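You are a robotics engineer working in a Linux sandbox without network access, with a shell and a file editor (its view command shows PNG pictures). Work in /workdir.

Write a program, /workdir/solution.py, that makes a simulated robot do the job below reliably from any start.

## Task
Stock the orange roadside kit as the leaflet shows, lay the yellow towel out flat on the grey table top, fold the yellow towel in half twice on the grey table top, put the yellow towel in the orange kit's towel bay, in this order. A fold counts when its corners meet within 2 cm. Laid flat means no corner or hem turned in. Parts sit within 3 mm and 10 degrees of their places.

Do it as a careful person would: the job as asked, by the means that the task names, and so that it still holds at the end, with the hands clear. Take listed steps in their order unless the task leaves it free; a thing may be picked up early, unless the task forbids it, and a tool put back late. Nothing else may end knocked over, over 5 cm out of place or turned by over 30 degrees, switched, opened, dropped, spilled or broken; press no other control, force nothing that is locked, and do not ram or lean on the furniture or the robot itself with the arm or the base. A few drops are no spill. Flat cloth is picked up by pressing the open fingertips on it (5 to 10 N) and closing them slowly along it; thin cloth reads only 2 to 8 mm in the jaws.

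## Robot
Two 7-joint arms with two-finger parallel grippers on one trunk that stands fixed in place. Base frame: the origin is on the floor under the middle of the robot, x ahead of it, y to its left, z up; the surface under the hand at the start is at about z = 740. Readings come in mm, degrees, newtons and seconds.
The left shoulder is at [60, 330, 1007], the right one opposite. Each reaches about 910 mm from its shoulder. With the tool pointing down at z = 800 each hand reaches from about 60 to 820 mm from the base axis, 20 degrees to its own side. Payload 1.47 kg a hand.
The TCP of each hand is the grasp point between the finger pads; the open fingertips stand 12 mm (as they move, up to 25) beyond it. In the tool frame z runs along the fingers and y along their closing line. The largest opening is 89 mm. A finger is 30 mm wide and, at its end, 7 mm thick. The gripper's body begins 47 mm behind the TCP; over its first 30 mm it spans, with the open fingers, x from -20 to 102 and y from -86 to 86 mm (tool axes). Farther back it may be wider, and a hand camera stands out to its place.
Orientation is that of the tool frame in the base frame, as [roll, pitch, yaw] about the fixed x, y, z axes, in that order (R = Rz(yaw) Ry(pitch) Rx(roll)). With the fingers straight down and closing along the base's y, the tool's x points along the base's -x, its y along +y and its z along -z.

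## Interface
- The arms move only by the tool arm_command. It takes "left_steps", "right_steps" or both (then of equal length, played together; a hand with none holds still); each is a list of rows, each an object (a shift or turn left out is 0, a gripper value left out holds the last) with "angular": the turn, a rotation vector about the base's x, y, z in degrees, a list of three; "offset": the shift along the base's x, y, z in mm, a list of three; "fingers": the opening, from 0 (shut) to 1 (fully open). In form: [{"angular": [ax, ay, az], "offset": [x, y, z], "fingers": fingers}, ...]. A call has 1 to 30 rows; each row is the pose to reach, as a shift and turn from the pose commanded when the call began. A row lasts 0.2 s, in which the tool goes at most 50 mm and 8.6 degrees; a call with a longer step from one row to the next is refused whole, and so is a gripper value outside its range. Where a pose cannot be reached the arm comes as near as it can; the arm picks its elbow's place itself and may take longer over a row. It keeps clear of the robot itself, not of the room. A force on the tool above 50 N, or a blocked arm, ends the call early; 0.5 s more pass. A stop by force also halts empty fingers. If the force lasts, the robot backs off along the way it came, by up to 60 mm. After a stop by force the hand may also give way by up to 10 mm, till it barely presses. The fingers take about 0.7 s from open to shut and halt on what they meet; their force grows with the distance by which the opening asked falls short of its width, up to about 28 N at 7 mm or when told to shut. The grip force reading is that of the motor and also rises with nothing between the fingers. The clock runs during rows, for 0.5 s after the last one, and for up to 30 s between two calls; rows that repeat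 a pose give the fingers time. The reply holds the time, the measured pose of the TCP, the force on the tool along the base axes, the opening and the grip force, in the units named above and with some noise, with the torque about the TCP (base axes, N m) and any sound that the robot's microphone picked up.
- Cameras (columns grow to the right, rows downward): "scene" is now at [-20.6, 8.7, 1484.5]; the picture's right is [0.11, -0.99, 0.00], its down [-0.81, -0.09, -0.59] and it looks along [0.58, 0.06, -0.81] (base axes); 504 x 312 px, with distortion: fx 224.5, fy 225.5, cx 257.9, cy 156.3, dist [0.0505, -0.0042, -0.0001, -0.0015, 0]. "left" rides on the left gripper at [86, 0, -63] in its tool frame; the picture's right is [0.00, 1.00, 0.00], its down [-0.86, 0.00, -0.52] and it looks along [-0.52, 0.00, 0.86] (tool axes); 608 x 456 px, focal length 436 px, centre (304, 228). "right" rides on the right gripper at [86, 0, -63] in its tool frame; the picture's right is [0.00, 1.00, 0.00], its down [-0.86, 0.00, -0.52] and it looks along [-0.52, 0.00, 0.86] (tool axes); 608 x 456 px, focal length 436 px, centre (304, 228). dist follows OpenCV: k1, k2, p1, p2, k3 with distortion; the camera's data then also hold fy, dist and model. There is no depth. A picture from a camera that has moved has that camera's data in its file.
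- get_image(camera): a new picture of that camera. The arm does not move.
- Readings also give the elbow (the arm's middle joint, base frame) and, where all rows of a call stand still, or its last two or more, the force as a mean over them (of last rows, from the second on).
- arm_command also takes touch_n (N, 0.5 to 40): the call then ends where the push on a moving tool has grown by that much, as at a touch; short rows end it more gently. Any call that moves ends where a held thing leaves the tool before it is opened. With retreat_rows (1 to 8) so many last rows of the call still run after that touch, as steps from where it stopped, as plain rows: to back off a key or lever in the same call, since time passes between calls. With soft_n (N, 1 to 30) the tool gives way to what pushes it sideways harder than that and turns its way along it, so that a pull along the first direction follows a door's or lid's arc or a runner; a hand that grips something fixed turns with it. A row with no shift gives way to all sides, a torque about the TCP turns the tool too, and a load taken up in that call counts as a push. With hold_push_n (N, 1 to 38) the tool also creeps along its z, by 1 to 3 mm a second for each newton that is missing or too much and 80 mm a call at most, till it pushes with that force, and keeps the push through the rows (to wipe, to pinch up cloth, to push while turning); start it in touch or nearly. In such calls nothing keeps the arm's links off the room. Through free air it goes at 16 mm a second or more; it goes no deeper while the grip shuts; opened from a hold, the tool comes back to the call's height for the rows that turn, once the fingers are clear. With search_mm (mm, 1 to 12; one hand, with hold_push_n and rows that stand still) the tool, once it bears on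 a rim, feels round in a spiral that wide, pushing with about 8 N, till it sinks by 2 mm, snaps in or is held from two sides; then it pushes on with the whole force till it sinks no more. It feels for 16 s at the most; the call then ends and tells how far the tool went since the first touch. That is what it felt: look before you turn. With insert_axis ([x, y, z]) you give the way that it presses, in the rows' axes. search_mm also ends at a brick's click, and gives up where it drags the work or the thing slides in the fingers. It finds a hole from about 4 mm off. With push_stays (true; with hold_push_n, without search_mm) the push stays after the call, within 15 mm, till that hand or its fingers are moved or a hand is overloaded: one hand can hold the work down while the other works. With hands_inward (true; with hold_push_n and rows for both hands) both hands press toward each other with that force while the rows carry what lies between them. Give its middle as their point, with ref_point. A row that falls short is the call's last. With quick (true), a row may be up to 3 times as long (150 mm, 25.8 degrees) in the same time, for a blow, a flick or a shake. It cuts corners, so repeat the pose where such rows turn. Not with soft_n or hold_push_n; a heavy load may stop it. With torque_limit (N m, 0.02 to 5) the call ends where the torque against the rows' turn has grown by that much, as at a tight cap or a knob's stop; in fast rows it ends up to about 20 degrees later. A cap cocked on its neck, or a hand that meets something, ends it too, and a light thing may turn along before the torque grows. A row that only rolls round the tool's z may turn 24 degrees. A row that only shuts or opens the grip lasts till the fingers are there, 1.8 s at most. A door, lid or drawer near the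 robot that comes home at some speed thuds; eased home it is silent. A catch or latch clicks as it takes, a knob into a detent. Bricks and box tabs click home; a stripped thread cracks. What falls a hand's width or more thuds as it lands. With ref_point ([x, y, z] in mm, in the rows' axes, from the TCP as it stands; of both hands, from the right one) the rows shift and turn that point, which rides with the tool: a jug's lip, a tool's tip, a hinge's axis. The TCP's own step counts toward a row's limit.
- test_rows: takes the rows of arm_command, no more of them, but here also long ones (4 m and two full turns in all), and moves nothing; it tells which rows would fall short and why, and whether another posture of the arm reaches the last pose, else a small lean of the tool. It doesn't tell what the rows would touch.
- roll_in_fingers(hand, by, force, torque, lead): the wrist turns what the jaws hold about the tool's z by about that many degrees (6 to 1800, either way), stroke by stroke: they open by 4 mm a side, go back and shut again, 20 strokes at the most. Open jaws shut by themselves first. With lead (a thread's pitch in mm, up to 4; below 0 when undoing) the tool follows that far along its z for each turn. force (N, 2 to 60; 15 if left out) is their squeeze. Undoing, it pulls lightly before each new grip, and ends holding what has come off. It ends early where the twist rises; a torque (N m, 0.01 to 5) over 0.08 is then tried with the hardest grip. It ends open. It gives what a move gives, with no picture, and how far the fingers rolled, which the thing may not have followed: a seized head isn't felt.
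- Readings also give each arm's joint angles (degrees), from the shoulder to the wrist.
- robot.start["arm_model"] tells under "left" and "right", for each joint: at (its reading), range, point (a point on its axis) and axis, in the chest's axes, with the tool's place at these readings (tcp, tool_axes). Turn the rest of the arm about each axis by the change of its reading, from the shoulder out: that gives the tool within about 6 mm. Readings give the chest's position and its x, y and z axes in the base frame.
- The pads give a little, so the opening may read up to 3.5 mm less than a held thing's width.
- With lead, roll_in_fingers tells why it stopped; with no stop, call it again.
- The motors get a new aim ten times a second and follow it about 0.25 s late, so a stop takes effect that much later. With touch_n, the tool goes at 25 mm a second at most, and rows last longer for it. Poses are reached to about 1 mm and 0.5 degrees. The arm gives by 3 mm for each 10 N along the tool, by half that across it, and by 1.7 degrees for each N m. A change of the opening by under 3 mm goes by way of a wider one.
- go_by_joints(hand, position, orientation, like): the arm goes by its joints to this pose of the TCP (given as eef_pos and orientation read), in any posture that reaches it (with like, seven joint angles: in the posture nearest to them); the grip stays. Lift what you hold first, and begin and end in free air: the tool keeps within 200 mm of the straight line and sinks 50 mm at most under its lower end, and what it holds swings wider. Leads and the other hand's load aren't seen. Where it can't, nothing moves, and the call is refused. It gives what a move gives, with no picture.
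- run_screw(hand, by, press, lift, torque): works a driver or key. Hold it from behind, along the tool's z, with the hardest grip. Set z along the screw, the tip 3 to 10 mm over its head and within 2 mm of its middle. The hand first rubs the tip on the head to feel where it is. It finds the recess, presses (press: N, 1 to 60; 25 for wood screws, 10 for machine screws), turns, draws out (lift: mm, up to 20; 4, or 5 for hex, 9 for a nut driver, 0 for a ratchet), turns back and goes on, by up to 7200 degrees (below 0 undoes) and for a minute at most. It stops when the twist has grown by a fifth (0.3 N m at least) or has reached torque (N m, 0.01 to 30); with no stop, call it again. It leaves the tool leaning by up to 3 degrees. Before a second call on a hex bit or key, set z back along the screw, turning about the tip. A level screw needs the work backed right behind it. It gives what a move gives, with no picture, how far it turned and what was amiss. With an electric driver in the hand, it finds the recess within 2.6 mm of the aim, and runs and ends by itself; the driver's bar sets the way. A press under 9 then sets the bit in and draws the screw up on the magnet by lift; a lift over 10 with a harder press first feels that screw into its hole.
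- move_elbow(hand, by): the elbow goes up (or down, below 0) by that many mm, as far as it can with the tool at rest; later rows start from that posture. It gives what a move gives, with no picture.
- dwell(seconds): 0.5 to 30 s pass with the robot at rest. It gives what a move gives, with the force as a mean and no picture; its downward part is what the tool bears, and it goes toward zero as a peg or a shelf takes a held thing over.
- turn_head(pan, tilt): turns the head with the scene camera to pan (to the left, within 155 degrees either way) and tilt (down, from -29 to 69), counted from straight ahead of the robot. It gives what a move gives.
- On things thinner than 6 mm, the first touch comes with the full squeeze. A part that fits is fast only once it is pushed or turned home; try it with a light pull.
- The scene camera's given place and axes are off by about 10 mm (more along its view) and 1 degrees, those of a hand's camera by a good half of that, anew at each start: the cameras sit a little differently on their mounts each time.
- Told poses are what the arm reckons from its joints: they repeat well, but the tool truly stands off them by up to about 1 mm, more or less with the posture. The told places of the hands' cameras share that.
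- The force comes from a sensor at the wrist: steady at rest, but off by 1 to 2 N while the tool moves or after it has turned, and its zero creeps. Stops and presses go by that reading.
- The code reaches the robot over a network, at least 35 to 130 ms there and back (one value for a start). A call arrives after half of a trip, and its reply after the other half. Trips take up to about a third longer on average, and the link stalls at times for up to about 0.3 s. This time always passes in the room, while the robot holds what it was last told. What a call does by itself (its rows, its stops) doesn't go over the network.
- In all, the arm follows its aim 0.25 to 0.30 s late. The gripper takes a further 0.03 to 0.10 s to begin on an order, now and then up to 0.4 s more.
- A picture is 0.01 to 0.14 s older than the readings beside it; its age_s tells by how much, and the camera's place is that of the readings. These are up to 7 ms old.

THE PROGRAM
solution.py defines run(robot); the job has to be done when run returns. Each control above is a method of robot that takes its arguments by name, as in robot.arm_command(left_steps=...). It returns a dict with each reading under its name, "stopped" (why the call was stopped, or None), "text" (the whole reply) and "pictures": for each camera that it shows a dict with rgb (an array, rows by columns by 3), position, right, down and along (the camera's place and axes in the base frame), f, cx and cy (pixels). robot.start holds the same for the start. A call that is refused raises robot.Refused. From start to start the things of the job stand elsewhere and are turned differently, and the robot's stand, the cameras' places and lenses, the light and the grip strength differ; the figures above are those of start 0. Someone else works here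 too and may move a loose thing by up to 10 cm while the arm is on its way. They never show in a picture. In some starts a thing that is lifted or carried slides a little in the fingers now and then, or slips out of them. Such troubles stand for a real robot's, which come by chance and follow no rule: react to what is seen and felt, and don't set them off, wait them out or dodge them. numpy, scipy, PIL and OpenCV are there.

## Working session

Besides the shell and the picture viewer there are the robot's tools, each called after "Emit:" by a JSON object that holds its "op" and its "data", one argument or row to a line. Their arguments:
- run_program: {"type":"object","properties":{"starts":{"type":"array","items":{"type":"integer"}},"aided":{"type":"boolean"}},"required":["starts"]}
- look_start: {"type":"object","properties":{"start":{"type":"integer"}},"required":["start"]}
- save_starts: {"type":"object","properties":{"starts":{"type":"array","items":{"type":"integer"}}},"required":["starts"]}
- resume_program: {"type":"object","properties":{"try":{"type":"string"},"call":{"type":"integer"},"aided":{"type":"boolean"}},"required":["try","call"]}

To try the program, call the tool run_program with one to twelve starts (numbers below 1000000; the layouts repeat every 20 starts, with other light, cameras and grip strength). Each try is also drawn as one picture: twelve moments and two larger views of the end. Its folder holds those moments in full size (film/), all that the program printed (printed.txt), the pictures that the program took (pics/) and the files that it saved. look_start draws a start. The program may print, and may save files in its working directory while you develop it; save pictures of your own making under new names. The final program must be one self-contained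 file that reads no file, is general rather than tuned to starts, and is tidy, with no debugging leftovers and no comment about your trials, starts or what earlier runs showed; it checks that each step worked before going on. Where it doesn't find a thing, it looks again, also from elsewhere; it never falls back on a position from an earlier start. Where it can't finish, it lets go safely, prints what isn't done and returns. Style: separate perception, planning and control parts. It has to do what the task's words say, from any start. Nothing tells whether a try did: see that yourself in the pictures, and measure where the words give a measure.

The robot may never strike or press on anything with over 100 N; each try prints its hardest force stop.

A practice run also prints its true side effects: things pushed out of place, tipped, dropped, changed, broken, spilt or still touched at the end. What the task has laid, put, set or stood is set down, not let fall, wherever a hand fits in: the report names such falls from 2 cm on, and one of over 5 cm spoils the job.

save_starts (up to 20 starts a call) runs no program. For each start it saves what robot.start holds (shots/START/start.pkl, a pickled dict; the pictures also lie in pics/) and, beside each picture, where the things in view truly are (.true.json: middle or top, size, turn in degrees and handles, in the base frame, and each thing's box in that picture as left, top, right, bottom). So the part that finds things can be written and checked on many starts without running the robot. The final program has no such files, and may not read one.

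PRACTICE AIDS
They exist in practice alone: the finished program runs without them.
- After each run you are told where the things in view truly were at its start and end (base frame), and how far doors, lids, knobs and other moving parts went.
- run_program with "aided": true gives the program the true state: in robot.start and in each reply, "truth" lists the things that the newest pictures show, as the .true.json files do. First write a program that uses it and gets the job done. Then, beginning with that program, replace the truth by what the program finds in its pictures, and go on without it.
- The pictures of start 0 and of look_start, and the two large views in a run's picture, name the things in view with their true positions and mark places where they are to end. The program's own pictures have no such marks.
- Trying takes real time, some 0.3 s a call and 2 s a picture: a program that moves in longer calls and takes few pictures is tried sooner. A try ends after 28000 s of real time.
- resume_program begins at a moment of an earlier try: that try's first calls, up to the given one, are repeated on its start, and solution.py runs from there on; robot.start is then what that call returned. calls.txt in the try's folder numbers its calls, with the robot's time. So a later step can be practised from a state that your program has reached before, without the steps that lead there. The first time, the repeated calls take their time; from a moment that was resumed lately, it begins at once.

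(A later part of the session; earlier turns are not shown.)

```bash
cd /workdir && cat src/g_rig.py src/e_reach.py src/c1_scene.py
```

```text
# =============================================================================
# Control: the robot
# =============================================================================

GIVE_PER_NEWTON = 0.3
TURN_PER_TORQUE = 1.9


class Trouble(Exception):
    """A step did not work; the message says which."""


class Rig:
    """The robot's controls in terms of poses, with the last readings."""

    def __init__(self, robot):
        self.robot = robot
        self.reading = robot.start
        self.aim = {hand: self.pose(hand) for hand in HANDS}
        self.lens = {camera: Lens(picture) for camera, picture in robot.start["pictures"].items()}
        self.zero = {hand: np.zeros(6) for hand in HANDS}
        self.roll_sign = {}
        for hand in HANDS:
            model = robot.start["arm_model"][hand]
            self.roll_sign[hand] = -np.sign(np.dot(model["axis"][6], self.aim[hand].R[:, 2]))

    def pose(self, hand):
        axes = Rotation.from_euler("xyz", self.reading[hand + "_orientation"], degrees=True)
        return Pose(np.array(self.reading[hand + "_eef_pos"], float), axes.as_matrix())

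    def width(self, hand):
        return self.reading[hand + "_width"]

    def wrench(self, hand):
        return np.r_[self.reading[hand + "_contact_force"], self.reading[hand + "_moment"]] - self.zero[hand]

    def force(self, hand):
        return self.wrench(hand)[:3]

    def rocking(self, hand):
        """The torque (N m) by which one fingertip bears more than the other."""
        force, moment = self.wrench(hand).reshape(2, 3) @ self.pose(hand).R
        return moment[0] + force[1] * tip_length(self.width(hand)) / 1000

    def bearing_point(self, hand, z):
        """How far beside the TCP the load bears on something at height z."""
        force, moment = self.wrench(hand).reshape(2, 3)
        return np.cross(UP, 1000 * moment - np.cross(UP * (z - self.pose(hand).p[2]), force)) / max(force[2], 1)

    def tare(self, hands):
        for hand in hands:
            self.zero[hand] = self.zero[hand] + self.wrench(hand)

    def push_reading(self, hands, push):
        """What the sensors read when the tools truly push that hard."""
        return float(np.clip(push - np.mean([self.zero[hand][:3] @ self.aim[hand].R[:, 2] for hand in hands]), 1, 38))

    def joints(self, hand):
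        return np.array(self.reading[hand + "_joint angles"], float)

    def roll(self, hand):
        return self.roll_sign[hand] * self.joints(hand)[6]

    def turn_head(self, pan, tilt):
        self.reading = self.robot.turn_head(pan=pan, tilt=tilt)

    def picture(self, camera):
        reply = self.robot.get_image(camera=camera)
        return View(reply["pictures"][camera], self.lens[camera], camera in HANDS)

    def rows(self, hand, path):
        aim = self.aim[hand]
        return [{"offset": (pose.p - aim.p).tolist(), "angular": rotvec_of(pose.R @ aim.R.T).tolist()}
                for pose in path]

    def play(self, paths, openings=None, **options):
        """Run pose lists of equal length, with one opening (mm) a row; gives the reason of a stop."""
        first, count = 0, len(next(iter(paths.values())))
        while first < count:
            size = min(self._rows_in_call(hand, path[first:first + 30]) for hand, path in paths.items())
            chunks = {hand: path[first:first + size] for hand, path in paths.items()}
            steps = {hand + "_steps": self.rows(hand, chunk) for hand, chunk in chunks.items()}
            for rows in steps.values():
                for row, opening in zip(rows, [] if openings is None else openings[first:]):
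                    row["fingers"] = float(np.clip(opening / FULL_OPENING, 0, 1))
            self.reading = self.robot.arm_command(**steps, **options)
            stopped = self.reading["stopped"] or next((key for key in self.reading if "out of reach" in key), None)
            for hand, chunk in chunks.items():
                self._note_aim(hand, chunk[-1], "hold_push_n" in options)
            if stopped:
                return stopped
            first += size
        return None

    def _rows_in_call(self, hand, path):
        """A call's turn is kept under half a turn, where rotation vectors flip."""
        return next((k for k, pose in enumerate(path) if k and norm(rotvec_of(pose.R @ self.aim[hand].R.T)) > 160), len(path))

    def _note_aim(self, hand, asked, pushed=False):
        """Rows count from the commanded pose, which lies deeper than the measured one under a push."""
        now = self.pose(hand)
        push = -self.force(hand) @ now.R[:, 2]
        if pushed or (push > 3 and (asked.p - now.p) @ now.R[:, 2] > 1):
            now = now.shifted(now.R[:, 2] * GIVE_PER_NEWTON * max(push, 0))
        keep_place = not pushed and norm(now.p - asked.p) < 1.6
        keep_turn = norm(rotvec_of(now.R @ asked.R.T)) < (2.0 if pushed else 0.9)
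        self.aim[hand] = Pose(asked.p if keep_place else now.p, asked.R if keep_turn else now.R)

    def is_at(self, hand, pose, within=6.0):
        now = self.pose(hand)
        return norm(now.p - pose.p) < within and norm(rotvec_of(now.R @ pose.R.T)) < within / 2

    def _yaw_change(self, hand, start, goal, roll):
        """The way round that keeps the last joint near its middle, and that joint's angle after it."""
        swing = wrap(azimuth(hand, goal.p) - azimuth(hand, start.p))
        change = wrap(tool_yaw(goal.R) - tool_yaw(start.R))
        if abs(roll + change - swing) > 195:
            change -= 360 * np.sign(roll + change - swing)
        return change, roll + change - swing

    def glide(self, goals, speed=45.0, spin=8.0, opening=None, rest=0, **options):
        """Move on straight legs through each hand's pose or poses, at mm and degrees a row."""
        legs = {hand: goal if isinstance(goal, list) else [goal] for hand, goal in goals.items()}
        paths = {hand: [] for hand in goals}
        rolls = {hand: self.roll(hand) for hand in goals}
        for ends in zip(*legs.values()):
            moves, count = {}, 1
            for hand, end in zip(legs, ends):
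                start = paths[hand][-1] if paths[hand] else self.aim[hand]
                yaw, rolls[hand] = self._yaw_change(hand, start, end, rolls[hand])
                lean = rotvec_of(turn([0, 0, -yaw]) @ end.R @ start.R.T)
                moves[hand] = start, end.p - start.p, yaw, lean
                count = max(count, math.ceil(max(norm(end.p - start.p) / speed, norm(lean + UP * yaw) / spin)))
            for hand, (start, shift, yaw, lean) in moves.items():
                paths[hand] += [Pose(start.p + shift * t, turn(UP * yaw * t) @ turn(lean * t) @ start.R)
                                for t in np.arange(1, count + 1) / count]
        paths = {hand: path + path[-1:] * rest for hand, path in paths.items()}
        if speed > 49 or spin > 8.4:
            options["quick"] = True
        count = len(next(iter(paths.values())))
        return self.play(paths, None if opening is None else [opening] * count, **options)

    def shift(self, hand, offset, **options):
        return self.glide({hand: self.aim[hand].shifted(offset)}, **options)

    def fingers(self, hands, openings, **options):
        return self.play({hand: [self.aim[hand]] * len(openings) for hand in hands}, list(openings), **options)

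    def bear(self, hands, opening, push, rows=1, drift=0.0):
        """Keep the fingertips pressed down at an opening, and turn the hands so that both tips share the load."""
        paths = {hand: [Pose(self.aim[hand].p + drift,
                             self.aim[hand].R @ turn([TURN_PER_TORQUE * self.rocking(hand), 0, 0]))] * rows
                 for hand in hands}
        return self.play(paths, [opening] * rows, hold_push_n=self.push_reading(hands, push))

    def rest(self, seconds=0.5):
        self.reading = self.robot.dwell(seconds=seconds)

    def repose(self, hand, pose):
        """Go by the joints to a pose, with the elbow up and the wrist mid-range; tells if that was possible."""
        angles = Rotation.from_matrix(pose.R).as_euler("xyz", degrees=True)
        try:
            self.reading = self.robot.go_by_joints(hand=hand, position=pose.p.tolist(),
                                                   orientation=angles.tolist(), like=easy_joints(hand, pose))
        except self.robot.Refused:
            return False
        self._note_aim(hand, pose)
        return True

    def move(self, goals, **options):
        """Glide, and take any stop as trouble."""
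        stopped = self.glide(goals, **options)
        if stopped:
            raise Trouble(f"a move ended early: {stopped}")

    def is_twisted(self, hand, roll=None):
        """Whether the elbow has wandered, or would wander while the wrist rolls to a given angle."""
        joints = self.joints(hand)
        return abs(joints[2]) > 45 or abs(joints[4]) > 60 or (roll is not None and abs(self.roll(hand) - roll) > 135)

    def travel(self, goals, opening=None, rest=0):
        """Go briskly through free air; an arm that is twisted or cannot follow is first put into its easy posture."""
        rolls = {hand: wrist_roll(hand, goal.p, tool_yaw(goal.R)) for hand, goal in goals.items()}
        for hand in goals:
            if self.is_twisted(hand, rolls[hand]):
                self.park(hand, rolls[hand])
        if self.glide(goals, speed=70, spin=16, opening=opening, rest=rest):
            for hand in goals:
                self.park(hand, rolls[hand], by_joints=True)
            self.move(goals, speed=70, spin=16, opening=opening, rest=rest)

    def park(self, hand, roll=0.0, by_joints=False):
        place = np.array([380.0, 520.0 * SIDE[hand], 1040.0])
        home = Pose(place, tool_axes(azimuth(hand, place) + roll))
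        if self.aim[hand].p[2] < 900:
            self.glide({hand: leaned(hand, self.aim[hand].raised(930))}, speed=70, spin=16)
        if by_joints or self.is_twisted(hand, roll):
            if norm(self.aim[hand].p - place) > 150:
                swing = turn(UP * wrap(azimuth(hand, place) - azimuth(hand, self.aim[hand].p)))
                self.glide({hand: Pose(place, tool_axes(tool_yaw(swing @ self.aim[hand].R)))}, speed=70, spin=16)
            if self.repose(hand, home):
                return
        if not self.is_at(hand, home) and self.glide({hand: home}, speed=70, spin=16):
            self.repose(hand, home)


# =============================================================================
# Planning: reach
# =============================================================================

FULL_OPENING, FINGER_WIDTH = 89.0, 30.0
SIDE = {"left": 1.0, "right": -1.0}
OTHER = {"left": "right", "right": "left"}
SHOULDER = {hand: np.array([60.0, 330.0 * side, 1007.0]) for hand, side in SIDE.items()}
UPPER_ARM, FOREARM, FOREARM_DROOP = 297.7, 351.2, 12.75
WRIST_BEHIND, WRIST_ASIDE = 247.0, 76.0
CAMERA_PLACE = np.array([86.0, 0.0, -63.0])
CAMERA_SIGHT = unit([-0.517, 0.0, 0.856])


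def tip_length(opening):
    """How far the fingertips stand beyond the TCP."""
    return float(np.interp(opening, (0, 34, 52, 70, 85, 89), (25.6, 25.0, 23.0, 19.2, 13.7, 12.0)))


def azimuth(hand, p):
    return heading(np.asarray(p)[:2] - SHOULDER[hand][:2])


@dataclass
class Posture:
    """An elbow-up arm: how much farther it could stretch, and how far its wrist is bent and rolled."""
    elbow: np.ndarray
    wrist: np.ndarray
    slack: float
    bend: float
    roll: float

    @property
    def span(self):
        return UPPER_ARM + FOREARM - self.slack


def posture(hand, pose):
    shoulder, pointing = SHOULDER[hand], pose.R[:, 2]
    flange = pose.p - WRIST_BEHIND * pointing
    outward = at_height(along(azimuth(hand, flange)), 0)
    aside = natural = unit(np.cross(pointing, np.cross(UP, outward)))
    for _ in range(4):
        wrist = flange - WRIST_ASIDE * aside
        span = norm(wrist - shoulder)
        cosine = (span ** 2 + FOREARM ** 2 - UPPER_ARM ** 2) / (2 * span * FOREARM)
        slope = math.degrees(math.asin((wrist - shoulder)[2] / span) - math.acos(np.clip(cosine, -1, 1)))
        outward = at_height(along(azimuth(hand, wrist)), 0)
        forearm = along(slope - FOREARM_DROOP) @ [outward, UP]
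        sideways = forearm - pointing * (forearm @ pointing)
        way = 1.0 if sideways @ natural > -0.3 * norm(sideways) else -1.0
        aside = unit(way * sideways + 0.1 * natural)
    elbow = wrist - FOREARM * (along(slope) @ [outward, UP])
    return Posture(elbow, wrist, UPPER_ARM + FOREARM - span, way * angle_between(forearm, pointing),
                   heading(aside @ pose.R))


def easy_joints(hand, pose):
    """Rough joint angles of the elbow-up posture for a pose."""
    arm = posture(hand, pose)
    swing = azimuth(hand, arm.wrist)
    upper = arm.elbow - SHOULDER[hand]
    lean = math.degrees(math.atan2(upper[:2] @ along(swing), upper[2]))
    return [-SIDE[hand] * swing, lean - 10, 0.0, angle_between(upper, arm.wrist - arm.elbow) + 23, 0.0,
            arm.bend, SIDE[hand] * wrap(tool_yaw(pose.R) - swing)]


def leaned(hand, pose, slack=25.0):
    """The pose with the fingers swung outward just as far as the arm's length asks."""
    axis = np.cross(at_height(along(azimuth(hand, pose.p)), 0), UP)
    for lean in range(0, 65, 4):
        trial = Pose(pose.p, turn(axis * lean) @ pose.R)
        if posture(hand, trial).slack > slack:
            break
    return trial


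def viewing(point, yaw, tilt, distance):
    """The tool pose whose camera has the point in the middle of its picture."""
    axes = tool_axes(yaw, tilt)
    return Pose(np.asarray(point, float) - axes @ (CAMERA_SIGHT * distance + CAMERA_PLACE), axes)


def wrist_roll(hand, xy, yaw):
    return wrap(yaw - azimuth(hand, xy))


def footprint(xy, yaw):
    """The outline of a hand with its camera, seen from above."""
    return np.float32(Box(xy, yaw).apply([(-62, -88), (60, -88), (125, -45), (125, 45), (60, 88), (-62, 88)]))


# =============================================================================
# Perception: the tray, the board and the leaflet
# =============================================================================

BAY_Z, BOARD_Z, FOAM_Z, RIM_Z = TABLE_Z + np.array([4.0, 9.0, 15.0, 20.0])
HOLE_DEPTH = FOAM_Z - BAY_Z
TRAY_SIZE, BAY_SIZE, BOARD_SIZE = np.array([(336.0, 216.0), (196.0, 204.0), (300.0, 170.0)])
BAY_MIDDLE, FOAM_MIDDLE = np.array([(-65.0, 0.0), (100.0, 0.0)])
LEAFLET_SIZE, LEAFLET_SLOPE = np.array([305.0, 420.0]), 60.0
LEAFLET_PICTURES = (((194, 174), (159, 189), (146, 116), (182, 101)), ((88, 141), (33, 167), (15, 80), (70, 54)),
                    ((77, -69), (16, -69), (16, -135), (77, -135)))


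@dataclass(frozen=True)
class Hole:
    """A pocket in the tray's foam: its step in the leaflet, its part, and its place in the tray's frame."""
    step: int
    name: str
    place: tuple
    radius: float


HOLES = (Hole(2, "bearing", (128, -66), 20.5), Hole(2, "tape roll", (128, 0), 24), Hole(2, "grease pot", (128, 66), 22),
         Hole(3, "wheel nut", (66, 40), 12), Hole(3, "wheel nut", (66, -1), 12), Hole(3, "wheel nut", (66, -42), 12),
         Hole(3, "paste bottle", (66, 82), 13), Hole(3, "penlight", (66, -83), 11))


@dataclass(frozen=True)
class Pattern:
    """Points on the borders of a thing's patches of one colour, each with a neighbour just inside the patch."""
    shade: str
    pairs: np.ndarray
    depth: float = 0.0


def resample(outline, step=2.0, count=None):
    closed = np.vstack([outline, outline[:1]])
    run = np.r_[0, np.cumsum(np.linalg.norm(np.diff(closed, axis=0), axis=1))]
    ticks = np.linspace(0, run[-1], count or max(int(run[-1] / step), 4), endpoint=False)
    return np.column_stack([np.interp(ticks, run, closed[:, k]) for k in (0, 1)])


def inward_normals(outline):
    """For an outline that runs counterclockwise."""
    normals = across((np.roll(outline, -1, axis=0) - np.roll(outline, 1, axis=0)).T).T
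    return normals / (np.linalg.norm(normals, axis=1, keepdims=True) + 1e-9)


def circle(radius, count=32):
    angles = np.linspace(0, 2 * math.pi, count, endpoint=False)
    return radius * np.column_stack([np.cos(angles), np.sin(angles)])


def border(polygon, step, z, slope=0.0):
    points = resample(np.array(polygon, float), step)
    x, y = np.array([points, points + inward_normals(points)]).T
    return np.array([x * along(slope)[0], y, z + x * along(slope)[1]]).T


TRAY_RIM = Pattern("orange", np.hstack([border(Box(np.zeros(2), 0, TRAY_SIZE).corners, 14, RIM_Z),
                                        border(Box(FOAM_MIDDLE, 0, np.array([128.0, 206.0])).corners[::-1], 14, FOAM_Z)]))
BOARD = Pattern("wood", border(Box(np.zeros(2), 0, BOARD_SIZE).corners, 10, BOARD_Z))
LEAFLET = Pattern("orange", np.hstack([border(picture, 8, TABLE_Z + 2, LEAFLET_SLOPE) for picture in LEAFLET_PICTURES]))


def pattern_of(holes):
    return Pattern("warm", np.hstack([border(circle(hole.radius) + hole.place, 3, FOAM_Z) for hole in holes]), HOLE_DEPTH)


def contrast(view, shade, pixels, inward, blur):
    """How much more of a shade lies just inside border pixels than just outside; NaN where that is unseen."""
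    step = 1.5 * blur * inward
    return view.shade(shade, pixels + step, blur) - view.shade(shade, pixels - step, blur)


def support(contrasts):
    """The mean contrast along borders, of which the unseen stretches count a little against it."""
    seen = np.isfinite(contrasts).mean(axis=-1)
    return np.nan_to_num(contrasts).mean(axis=-1) / (0.8 * seen + 0.2)


def climb(score, start, steps):
    """The local top of a score, and its height."""
    simplex = np.vstack([np.zeros(len(steps)), np.eye(len(steps))])
    top = optimize.minimize(lambda x: -score(start + x * steps), simplex[0], method="Nelder-Mead",
                            options={"initial_simplex": simplex, "xatol": 0.05, "fatol": 1e-3, "maxfev": 250})
    return start + top.x * steps, -top.fun


def pattern_support(pattern, views, centres, yaw, blur):
    """How well the views show a pattern at one or many centres."""
    shifts = np.insert(np.asarray(centres, float), 2, 0.0, axis=-1)[..., None, :]
    contrasts = []
    for view in views:
        pixels, inside = (view.project(points @ turn(UP * yaw).T + shifts) for points in pattern.pairs)
        inward = (inside - pixels) / (np.linalg.norm(inside - pixels, axis=-1, keepdims=True) + 1e-9)
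        if pattern.depth:
            sunk = view.project(pattern.pairs[0] @ turn(UP * yaw).T + shifts - UP * pattern.depth)
            pixels = np.where(((sunk - pixels) * inward).sum(axis=-1, keepdims=True) > 0, sunk, pixels)
        contrasts.append(contrast(view, pattern.shade, pixels, inward, blur))
    return support(np.concatenate(contrasts, axis=-1))


def find_pattern(pattern, views, guess, reach, swing, least=0.15):
    """The pattern's box within `reach` mm and `swing` degrees of a guess, or None."""
    step = min(reach / 4, 14.0)
    blur = float(np.clip(round(0.6 * step / max(view.mm_per_pixel(at_height(guess.centre, TABLE_Z)) for view in views)), 2, 8))
    centres = grid_over(Box(guess.centre, 0, np.full(2, 2.0 * reach)), step)
    yaws = guess.yaw + np.linspace(-swing, swing, 2 * math.ceil(swing / 6) + 1)
    scores = np.array([pattern_support(pattern, views, centres, yaw, blur) for yaw in yaws])
    row, column = np.unravel_index(scores.argmax(), scores.shape)
    place = np.r_[centres[column], yaws[row]]
    for blur, steps in ((blur, (step / 2, step / 2, 2.0)), (1.0, (1.0, 1.0, 0.5))):
        place, score = climb(lambda x: pattern_support(pattern, views, x[:2], x[2], blur), place, np.array(steps))
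    return Box(place[:2], place[2], guess.size) if score > least else None
```

```bash
cd /workdir && cat src/b_camera.py | sed -n 1,140p; ls dev; cat dev/mk.sh dev/lim.py dev/c2.py /tmp/e.py /tmp/a.py
```

```text
# =============================================================================
# Perception: cameras
# =============================================================================

def ramp(values, low, high):
    return np.clip((values - low) / (high - low), 0, 1)


SHADES = {
    "gold": lambda v: ramp(v.yellow - v.red, 0.14, 0.4) * ramp(v.red, -0.05, 0.08),
    "red": lambda v: ramp(v.red - v.yellow, 0.22, 0.6),
    "green": lambda v: ramp(0.6 * v.yellow - v.red, 0.06, 0.26) * ramp(v.red, 0.14, 0.07) * ramp(v.yellow, -0.1, 0.0),
    "blue": lambda v: ramp(-v.yellow, 0.1, 0.3),
    "cool": lambda v: 2 * ramp(-v.yellow, -0.3, 0.3),
    "orange": lambda v: ramp(v.red, 0.2, 0.5) * ramp(v.yellow, 0.0, 0.25),
    "warm": lambda v: ramp((v.rgb[..., 0] * np.exp(-v.grey[0]) - v.rgb[..., 1]) * ramp(v.yellow - v.red, 0.4, 0.2), 0, 60),
    "wood": lambda v: ramp(v.red + v.yellow, 0.1, 0.32) * ramp(v.red + v.yellow, 0.9, 0.65),
    "light": lambda v: 4 * v.light,
    "busy": lambda v: (ramp(ndimage.gaussian_gradient_magnitude(v.light, 1.0), 0.015, 0.04)
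                       * ramp(np.hypot(v.red, v.yellow), 0.5, 0.3)),
}


def log_colours(rgb):
    """Log brightness, and the tint as log(R/G) and log(G/B)."""
    logs = np.log(cv2.GaussianBlur(np.float32(rgb), (0, 0), 0.7) + 8)
    return logs.mean(axis=2), logs[..., :2] - logs[..., 1:]


def prevailing_grey(light, tint, guess, tolerance):
    grey = (light > 4) & (np.abs(tint - guess) < tolerance).all(axis=2)
    return np.median(tint[grey], axis=0) if grey.mean() > 0.1 else np.float32(guess)


class Lens:
    """A camera's colour cast, and the error of its mount: a shift and a turn in its own axes."""

    def __init__(self, picture):
        self.grey = prevailing_grey(*log_colours(picture["rgb"]), (-0.05, -0.08), (0.35, 0.22))
        self.error = np.zeros(6)


class View:
    """A picture with the corrected pose of its camera."""

    def __init__(self, picture, lens, on_hand=True):
        self.rgb = np.ascontiguousarray(picture["rgb"], np.uint8)
        self.told = Pose(np.array(picture["position"], float), Rotation.from_matrix(
            np.column_stack([picture[k] for k in ("right", "down", "along")])).as_matrix())
        self.focal = np.array([picture["f"], picture.get("fy", picture["f"])], float)
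        self.centre = np.array([picture["cx"], picture["cy"]], float)
        self.radial = np.array(picture.get("dist", (0.0, 0.0)), float)[:2]
        self.clear = self._not_fingers() if on_hand else np.ones(self.rgb.shape[:2], bool)
        self.correct(lens.error)
        self.light, tint = log_colours(self.rgb)
        self.grey = prevailing_grey(self.light, tint, lens.grey, 0.11)
        self.red, self.yellow = cv2.split(tint - self.grey)
        self._shades = {}

    def correct(self, error):
        self.pose = Pose(self.told.apply(error[:3]), self.told.R @ turn(error[3:]))

    def _not_fingers(self):
        """Everything but the dark open fingers in the picture's lower corners."""
        rows, cols = self.rgb.shape[:2]
        dark = cv2.GaussianBlur(self.rgb, (0, 0), 1.5).max(axis=2) < 75
        dark[:int(0.62 * rows)] = False
        dark[:, int(0.3 * cols):int(0.7 * cols)] = False
        labels, _ = ndimage.label(dark)
        fingers = np.isin(labels, np.setdiff1d(labels[-1], 0))
        return cv2.dilate(np.uint8(fingers), np.ones((11, 11), np.uint8)) == 0

    def hide(self, points):
        """Treat what a body covers in the picture as unseen."""
        hull = cv2.convexHull(np.int32(self.project(points).clip(-9999, 9999)))
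        self.clear = cv2.fillConvexPoly(np.uint8(self.clear), hull, 0) > 0
        self._shades = {}

    def shade(self, name, pixels, blur=1.0):
        """How much of a named shade the pixels have; NaN where the picture does not show the room."""
        if (name, blur) not in self._shades:
            image = cv2.GaussianBlur(np.float32(SHADES[name](self)), (0, 0), blur)
            self._shades[name, blur] = np.where(self.clear, image, np.nan)
        return cv2.remap(self._shades[name, blur], np.array(pixels, np.float32, ndmin=3), None, cv2.INTER_LINEAR,
                         borderValue=math.nan).reshape(np.shape(pixels)[:-1])

    def _bulge(self, xy):
        r2 = np.minimum((xy ** 2).sum(axis=-1, keepdims=True), 4.0)
        return 1 + self.radial[0] * r2 + self.radial[1] * r2 ** 2

    def project(self, points):
        local = self.pose.local(points)
        xy = local[..., :2] / np.maximum(local[..., 2:], 1.0)
        return xy * self._bulge(xy) * self.focal + self.centre

    def rays(self, pixels):
        bent = (np.asarray(pixels, float) - self.centre) / self.focal
        xy = bent
        for _ in range(5 if self.radial.any() else 0):
            xy = bent / self._bulge(xy)
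        rays = np.concatenate([xy, np.ones_like(xy[..., :1])], axis=-1) @ self.pose.R.T
        return rays / np.linalg.norm(rays, axis=-1, keepdims=True)

    def on_plane(self, pixels, z):
        rays = self.rays(pixels)
        return self.pose.p + rays * (z - self.pose.p[2]) / np.minimum(rays[..., 2:], -0.02)

    def shows(self, points, margin=4):
        u, v = np.rint(np.moveaxis(self.project(points), -1, 0)).astype(int)
        rows, cols = self.clear.shape
        inside = (u >= margin) & (u < cols - margin) & (v >= margin) & (v < rows - margin)
        return inside & self.clear[np.clip(v, 0, rows - 1), np.clip(u, 0, cols - 1)]

    def mm_per_pixel(self, point):
        return float(self.pose.local(point)[2] / self.focal[0])


class Plan:
    """A level grid onto which pictures are resampled; columns run along x, rows along y."""

    def __init__(self, centre, half, z, step=1.0):
        self.origin = np.array(centre[:2], float) - half
        self.step, self.z = step, z
        ticks = np.arange(0, 2 * half, step)
        x, y = np.meshgrid(ticks + self.origin[0], ticks + self.origin[1])
        self.points = np.dstack([x, y, np.full_like(x, z)])

    def sample(self, view, image):
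        return cv2.remap(image, np.float32(view.project(self.points)), None, cv2.INTER_LINEAR)

    def seen(self, view):
        return view.shows(self.points, 2)

    def to_world(self, cells):
        return np.asarray(cells, float) * self.step + self.origin

    def to_cells(self, xy):
        return (np.asarray(xy, float)[..., :2] - self.origin) / self.step

    def polygon(self, outline):
av.py
base0.py
c1.py
c2.py
cal004.pkl
cl.py
ct.py
e1.py
e2.py
e3.py
e4.py
e5.py
e6.py
e7.py
e8.py
e9.py
ed.py
exp.py
f2.py
ff.py
fv.py
ga.py
gv.py
heaps.pkl
hv.py
lab.pkl
lab.py
lg.sh
lib.py
lim.py
lp.py
mk.sh
mkexp.sh
mont.py
pl.py
pt.py
pv.py
r10.py
rs.py
spy.py
sq.py
st.py
tk.py
tmpconst.py
tp.py
tpl.py
truth.py
ts.py
ts2.py
tv.py
wp.py
wv.py
cat src/*.py dev/spy.py "$@" > solution.py; python3 -c "import ast;ast.parse(open('solution.py').read())"; python3 -m pyflakes solution.py 2>/dev/null | grep -i undefined
trace(Folder,'move_aside')
_run=run
run=limited(1450)(lambda r:_run(Spy(r)))
def _cloth(robot):
    global lies_folded
    S=Spy(robot); rig=Rig(S); k=int(robot.start['pictures']['scene']['rgb'].sum())
    global read_bench
    _fps=find_parts; globals()['find_parts']=lambda *a:[]
    bench,_=Surveyor(rig).survey()
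    F=Folder(rig,bench)
    for t in range(5):
        variant(k+t)
        try:
            sheet=F.fold(F.fold(F.spread(),1),2)
            if S.last['time_s']>STOW_AFTER: F.stow(sheet); break
        except (Trouble,S.Refused) as e:
            print(e); F.put_down()
            for h in HANDS: rig.park(h)
STOW_AFTER=999
def variant(k):
    if Spy.me.n>60: raise TimeUp()
    log('VARIANT',0)
run=limited(350)(_cloth)
exec(open('/workdir/dev/lib.py').read())
import time
out={}
for n,rough,close,wide,g in surveys('059_start217'):
    if n<10 or 560<n<600:
        t=time.time(); B,E=read_bench(rough,close,wide); print(n,time.time()-t)
        h=[h for h in E if h.name=='tape roll'][0]; p=[p for p in B.parts if p.name=='tape roll'][0]
        P=MovePlanner(h,p,B); print(p.centre)
        def why(hand,q):
            a=posture(hand,q); b=posture(hand,q.shifted(UP*80))
            return f"y{tool_yaw(q.R):.0f} l{angle_between(q.R[:,2],-UP):.0f} slack{a.slack:.0f},{b.slack:.0f} bend{a.bend:.0f},{b.bend:.0f} roll{a.roll:.0f} head{headroom(q,P.boxes,B):.1f} clr{[round(clearance(q.shifted(UP*l),P.boxes,P.obstacles)) for l in(0,35,80)]} leaf{clearance(q,P.boxes,B.leaflet_points):.0f}"
        if n<10:
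            H=holds('right',p,B,range(-70,81,10)); print(sorted({h.tilt for h in H}))
            for h_ in sorted(H,key=lambda h:-posture('right',h.pose).slack)[:6]: print(why('right',h_.pose))
        else:
            H=holds('left',p,B,(0,))
            for h_ in H[:2]: print('H',why('left',h_.pose))
            for q in P.into_hole('left',H[0]): print(why('left',q))
```

```bash
cd /workdir && cat dev/lib.py dev/pl.py dev/tv.py; nproc; ls -d tries/059* 2>/dev/null || ls | head -30
```

```text
import glob,pickle,sys
exec('\n'.join(open(f).read() for f in sorted(glob.glob('/workdir/src/*.py'))))
np.set_printoptions(precision=1,suppress=True,linewidth=200)
CAL=pickle.load(open('/workdir/dev/cal004.pkl','rb'))
S4=[3,5,7,10,11,12,13,15,17,18]
def data(s): return pickle.load(open(f'/workdir/runs/004_start{s}/data.pkl','rb'))
import functools
data=functools.cache(data)
@functools.cache
def _grey(run,cam): return Lens({'rgb':cv2.imread(f'/workdir/runs/{run}/pics/000_{cam}.png')[...,::-1]}).grey
class L_:
    def __init__(s,grey,error): s.grey=np.float32(grey); s.error=np.array(error,float)
def view(s,d): return View(d['pic'],L_(_grey(f'004_start{s}',d['hand']),CAL.get((s,d['hand']),np.zeros(6))),d['hand']!='scene')
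def up(im): return np.ascontiguousarray(np.swapaxes(im,0,1)[::-1,::-1])
def sheet(ims,cols,name='/tmp/m.png'):
    h=max(i.shape[0] for i in ims); w=max(i.shape[1] for i in ims); out=np.zeros((h*-(-len(ims)//cols),w*cols,3),np.uint8)
    for k,i in enumerate(ims): out[k//cols*h:k//cols*h+i.shape[0],k%cols*w:k%cols*w+i.shape[1]]=i if i.ndim==3 else i[...,None]
    cv2.imwrite(name,out[...,::-1])
def shots(run):
    f=open(f'/workdir/runs/{run}/shots.pkl','rb'); out=[]
    while True:
        try: out.append(dict(pickle.load(f),run=run))
        except Exception: return out
def sview(d): return View(d['pic'],L_(d['grey'] if 'grey' in d else _grey(d['run'],d['cam']),d['lens']),d['cam']!='scene')
def sthing(d,n): return next((t for t in d['truth'] or [] if t['name'].endswith(n)),None)
def towel_tile(d,label='',half=230,step=1.7):
    v=sview(d); t=sthing(d,'towel'); sh=find_towel(v); c=t['centre'] if t else sh.box.centre if sh else v.on_plane(v.centre,742)
    p=Plan(c,half,742,step); im=up(p.sample(v,v.rgb)); n=im.shape[0]-1; Q=lambda xy:np.int32(n-p.to_cells(xy)[::-1]).tolist()
    for i,k in enumerate(t['own_corners'] if t else []): q=Q(v.on_plane(v.project(k),742)); cv2.putText(im,str(i),(q[0]-3,q[1]+4),0,0.4,(0,0,255),1)
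    for k in sh.corners if sh else []:
        q=Q(k.tip); cv2.circle(im,q,2,(255,0,0),-1)
        if k.merit>0: cv2.putText(im,f'{k.merit:.0f}',(q[0]+6,q[1]-6),0,0.33,(0,0,0),1)
    cv2.putText(im,f"{label}#{d['n']}",(2,12),0,0.42,(255,0,255),1); return im
S36=[100,101,102,103,104,105,107,108,111,112,113,115]
@functools.lru_cache(2)
def run36(s):
    "dict tag -> list of (View, shot); parts under ('part',i); plus truth"
    D=shots(f'036_start{s}'); L={d['cam']:d['lens'] for d in D}; out={}
    for d in D:
        d['lens']=L[d['cam']]; t=d['stack'][0]
        key=(t,d['cam']) if isinstance(t,str) else ('part',t[1]['name'],tuple(t[1]['centre'])) if t[0]=='part' else t
        out.setdefault(key,[]).append(sview(d))
    return out,pickle.load(open(f'/workdir/runs/036_start{s}/known.pkl','rb'))
def known(K,n): return next((t for k,t in K.items() if k[0].endswith(n)),None)
def part_tile(v,c,p=None,shade=None,half=42,n=170):
    h=half/v.mm_per_pixel(c); u=v.project(c); g=np.dstack(np.meshgrid(*[np.linspace(-h,h,n)]*2))+u
    im=cv2.remap(v.rgb,np.float32(g),None,cv2.INTER_CUBIC) if not shade else np.uint8(255*np.nan_to_num(v.shade(shade,g,0.3),nan=.5))[...,None].repeat(3,2)
    for sh,*r in p.kind.pieces if p else []:
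        H=cv2.convexHull(np.float32(v.project(p.frame.apply(ring_points(tuple(r))))))[:,0]
        for q in resample(H,count=30): cv2.circle(im,np.int32(np.rint((q-u+h)/(2*h)*(n-1))).tolist(),0,(255,0,255),-1)
    return im
def surveys(run,D=None):
    "yields (n, rough, close, wide, shots)"
    D=D or shots(run); G=[]
    for d in D:
        if d['stack']==['survey']:
            if d['cam']=='scene' and (not G or G[-1][-1]['cam']!='scene'): G.append([])
            G[-1].append(d)
    L={d['cam']:d['lens'] for d in D}
    for g in G:
        if len(g)<21: continue
        V={h:[sview(dict(d,lens=L[h])) for d in g if d['cam']==h] for h in('left','right','scene')}
        f=lambda p,c,s:find_pattern(p,V['scene'][-1:],Box(np.array(c,float),0,s),330,36)
        rough=Bench(f(TRAY_RIM,(500,350),TRAY_SIZE),f(BOARD,(480,-260),BOARD_SIZE),f(LEAFLET,(720,50),(0,0)))
        yield g[0]['n'],rough,{h:V[h][:4] for h in HANDS},{h:V[h][4:] for h in HANDS},g
def ptext(p): return 'NONE' if not p else f"{p.name} {p.centre} t{p.tilt:.0f} h{heading(p.axis):.0f} s{p.score:.2f}"
def true_bench(s):
    import json
    T=[t for f in glob.glob(f'/workdir/shots/{s%20}/pics/*.true.json') for t in (lambda j:j if isinstance(j,list) else j.get('things',j))(json.load(open(f)))]
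    if not any(t['name'].endswith('board') for t in T): T.append(dict(name='board',centre=np.array(next(t for t in T if t['name'].endswith('tray'))['centre'])-[12,610,0],yaw=-90))
    g=lambda n,size:(lambda t:Box(np.array(t['centre'][:2]),t['yaw']+90,size))(next(t for t in T if t['name'].endswith(n))); l=g('leaflet',(0,0)) if any(t['name'].endswith('leaflet') for t in T) else Box(g('tray',0).centre+[300,-300],0)
    B=Bench(g('tray',TRAY_SIZE),g('board',BOARD_SIZE),Box(l.apply([-96.5,0]),l.yaw)); B.parts=[seated_part(h,B.tray) for h in HOLES]
    B.corners=np.array(next(t for t in T if t['name'].endswith('towel'))['own_corners']); return B

def heaps(): return {k:Sheet(o,w,[Corner(*c) for c in C],fit_box(o)) for k,(o,w,C) in sorted(pickle.load(open('/workdir/dev/heaps.pkl','rb')).items())}
"pl.py RUNDIR [from to] : compact log; without range only the marks"
import sys,re
L=open(f'/workdir/runs/{sys.argv[1]}/log.txt').read().splitlines(); a,b=map(int,sys.argv[2:4]) if len(sys.argv)>3 else (0,0); n=0; t=0; o=[]
for l in L:
    m=re.match(r'  # (\d+)',l)
    if m: n=int(m[1])
    q=re.match(r'  # \d+ \w\w\w ([\d.]+) (\d+)',l)
    if q: t=round(float(q[1])); rt=q[2]
    if b:
        if a<=n<=b: print(re.sub(r' M\[.*?\]| o\[.*?\]| j\[.*?\]|TOWEL.*| stopped in row| \(\w+ hand\): the force on the tool changed.*','',l)[:230])
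    elif l.startswith('MOVE'): w=l.split(); o.append(f"{w[1][0].upper()}:{(w[3] if w[3][0]!='[' else w[2])[:3]}{'' if 'FINAL' in l else '~'}#{n}")
    elif re.match(r'>+ (survey|spread|fold|stow|move_aside|trail|wipe|relay|draw_out)',l): o.append(f"{l.split()[1]}#{n}"+(f"@{t}" if l[1]==' ' else ''))
    elif l.startswith('PRINT'): o.append(f'[#{n} {l[6:].replace("Setback: ","")}]')
    elif 'BAD' in l: o.append(f'BAD#{n}')
    elif 'searc' in l: o.append(f'search#{n}')
    elif 'STOP' in l and 'by as much' not in l or 'reach' in l and m or 'REFUSED' in l: o.append(f'<#{n} {l.split("STOP")[-1][-110:]}>')
if not b: print(sys.argv[1][-8:],*o,f'END {t}s real {rt}')
"python3 dev/tv.py 025 20,26 [cols]: all towel looks"
exec(open('/workdir/dev/lib.py').read())
ims=[]
for s in sys.argv[2].split(','):
    for d in shots(f'{sys.argv[1]}_start{s}'):
        if d['stack'] and d['stack'][-1].startswith('look') and any(x.startswith(('spread','fold','stow')) for x in d['stack']): ims.append(towel_tile(d,s+' '+d['stack'][-2][:9]))
sheet(ims,int(sys.argv[3]) if len(sys.argv)>3 else 6)
2
dev
pics
runs
shots
solution.py
src
start0
```

```bash
cd /workdir && for s in 205 207 215 218 213; do python3 dev/pl.py 059_start$s | sed 's/.*\(spread#[0-9]*@[0-9]* \)\{0,0\}XX//' | grep -o 'spread#.*'; done; python3 dev/tv.py 059 205,218 7
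```

```text
spread#317@564 draw_out:right#321 relay:True#348 relay:False#377 fold:1#405@723 fold:2#426@765 <#452  the arm can': 'row 18 (row 18: joint 1 at its end (1 is at the shoulder); short by 26.0 mm and 0.0 degrees)'}> [#452 a move ended early: left hand out of reach, approached as far as the arm can.] survey#461@825 spread#493@849 trail#496 draw_out:left#521 relay:True#545 <#557  stopped in row 2 (right hand): the held thing left the tool; the commanded pose is now the measured one > BAD#557 draw_out:right#569 draw_out:right#597 relay:True#623 draw_out:left#650 relay:True#676 draw_out:right#708 relay:True#732 draw_out:right#758 relay:True#783 [#809 the towel does not lie flat.] survey#811@1371 spread#845@1400 draw_out:right#848 relay:True#873 [#875 TIMEUP] END 1450s real 3524
spread#412@727 draw_out:right#415 relay:True#440 relay:False#470 fold:1#498@866 fold:2#520@905 BAD#533 [#588 the corners of a fold do not meet.] survey#590@1018 spread#622@1040 trail#625 trail#656 draw_out:left#685 relay:True#708 draw_out:left#743 relay:True#771 relay:False#799 fold:1#829@1400 fold:2#849@1438 [#854 TIMEUP] END 1451s real 2926
spread#478@833 draw_out:right#483 trail#510 relay:True#536 draw_out:right#568 draw_out:left#594 relay:True#621 draw_out:right#649 relay:True#674 relay:False#699 relay:False#728 fold:1#756@1329 fold:2#774@1362 <#806 ed as far as the arm can': 'row 1 (row 1: the arm would meet the other arm; short by 8.0 mm and 0.0 degrees)'}> stow#818@1440 [#823 TIMEUP] END 1450s real 3206
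spread#398@712 draw_out:right#401 relay:True#427 draw_out:right#455 relay:True#479 draw_out:left#507 draw_out:right#529 draw_out:left#556 draw_out:left#581 relay:True#606 relay:False#634 relay:False#663 fold:1#692@1231 fold:2#714@1273 <#738 s the arm can': 'row 15 (row 15: joint 1 at its end (1 is at the shoulder); short by 9.0 mm and 0.0 degrees)'}> [#738 a move ended early: left hand out of reach, approached as far as the arm can.] survey#747@1329 spread#779@1352 draw_out:right#782 draw_out:left#809 BAD#822 <#824  stopped in row 4 (left hand): the held thing left the tool; the commanded pose is now the measured one > trail#827 [#839 TIMEUP] END 1453s real 3079
spread#373@666 draw_out:right#376 relay:True#402 relay:False#432 wipe:right#459 wipe:right#479 relay#497 relay:False#527 wipe:right#555 fold:1#571@1024 fold:2#591@1061 stow#627@1122 [#651 The job is done.] END 1158s real 2273
```

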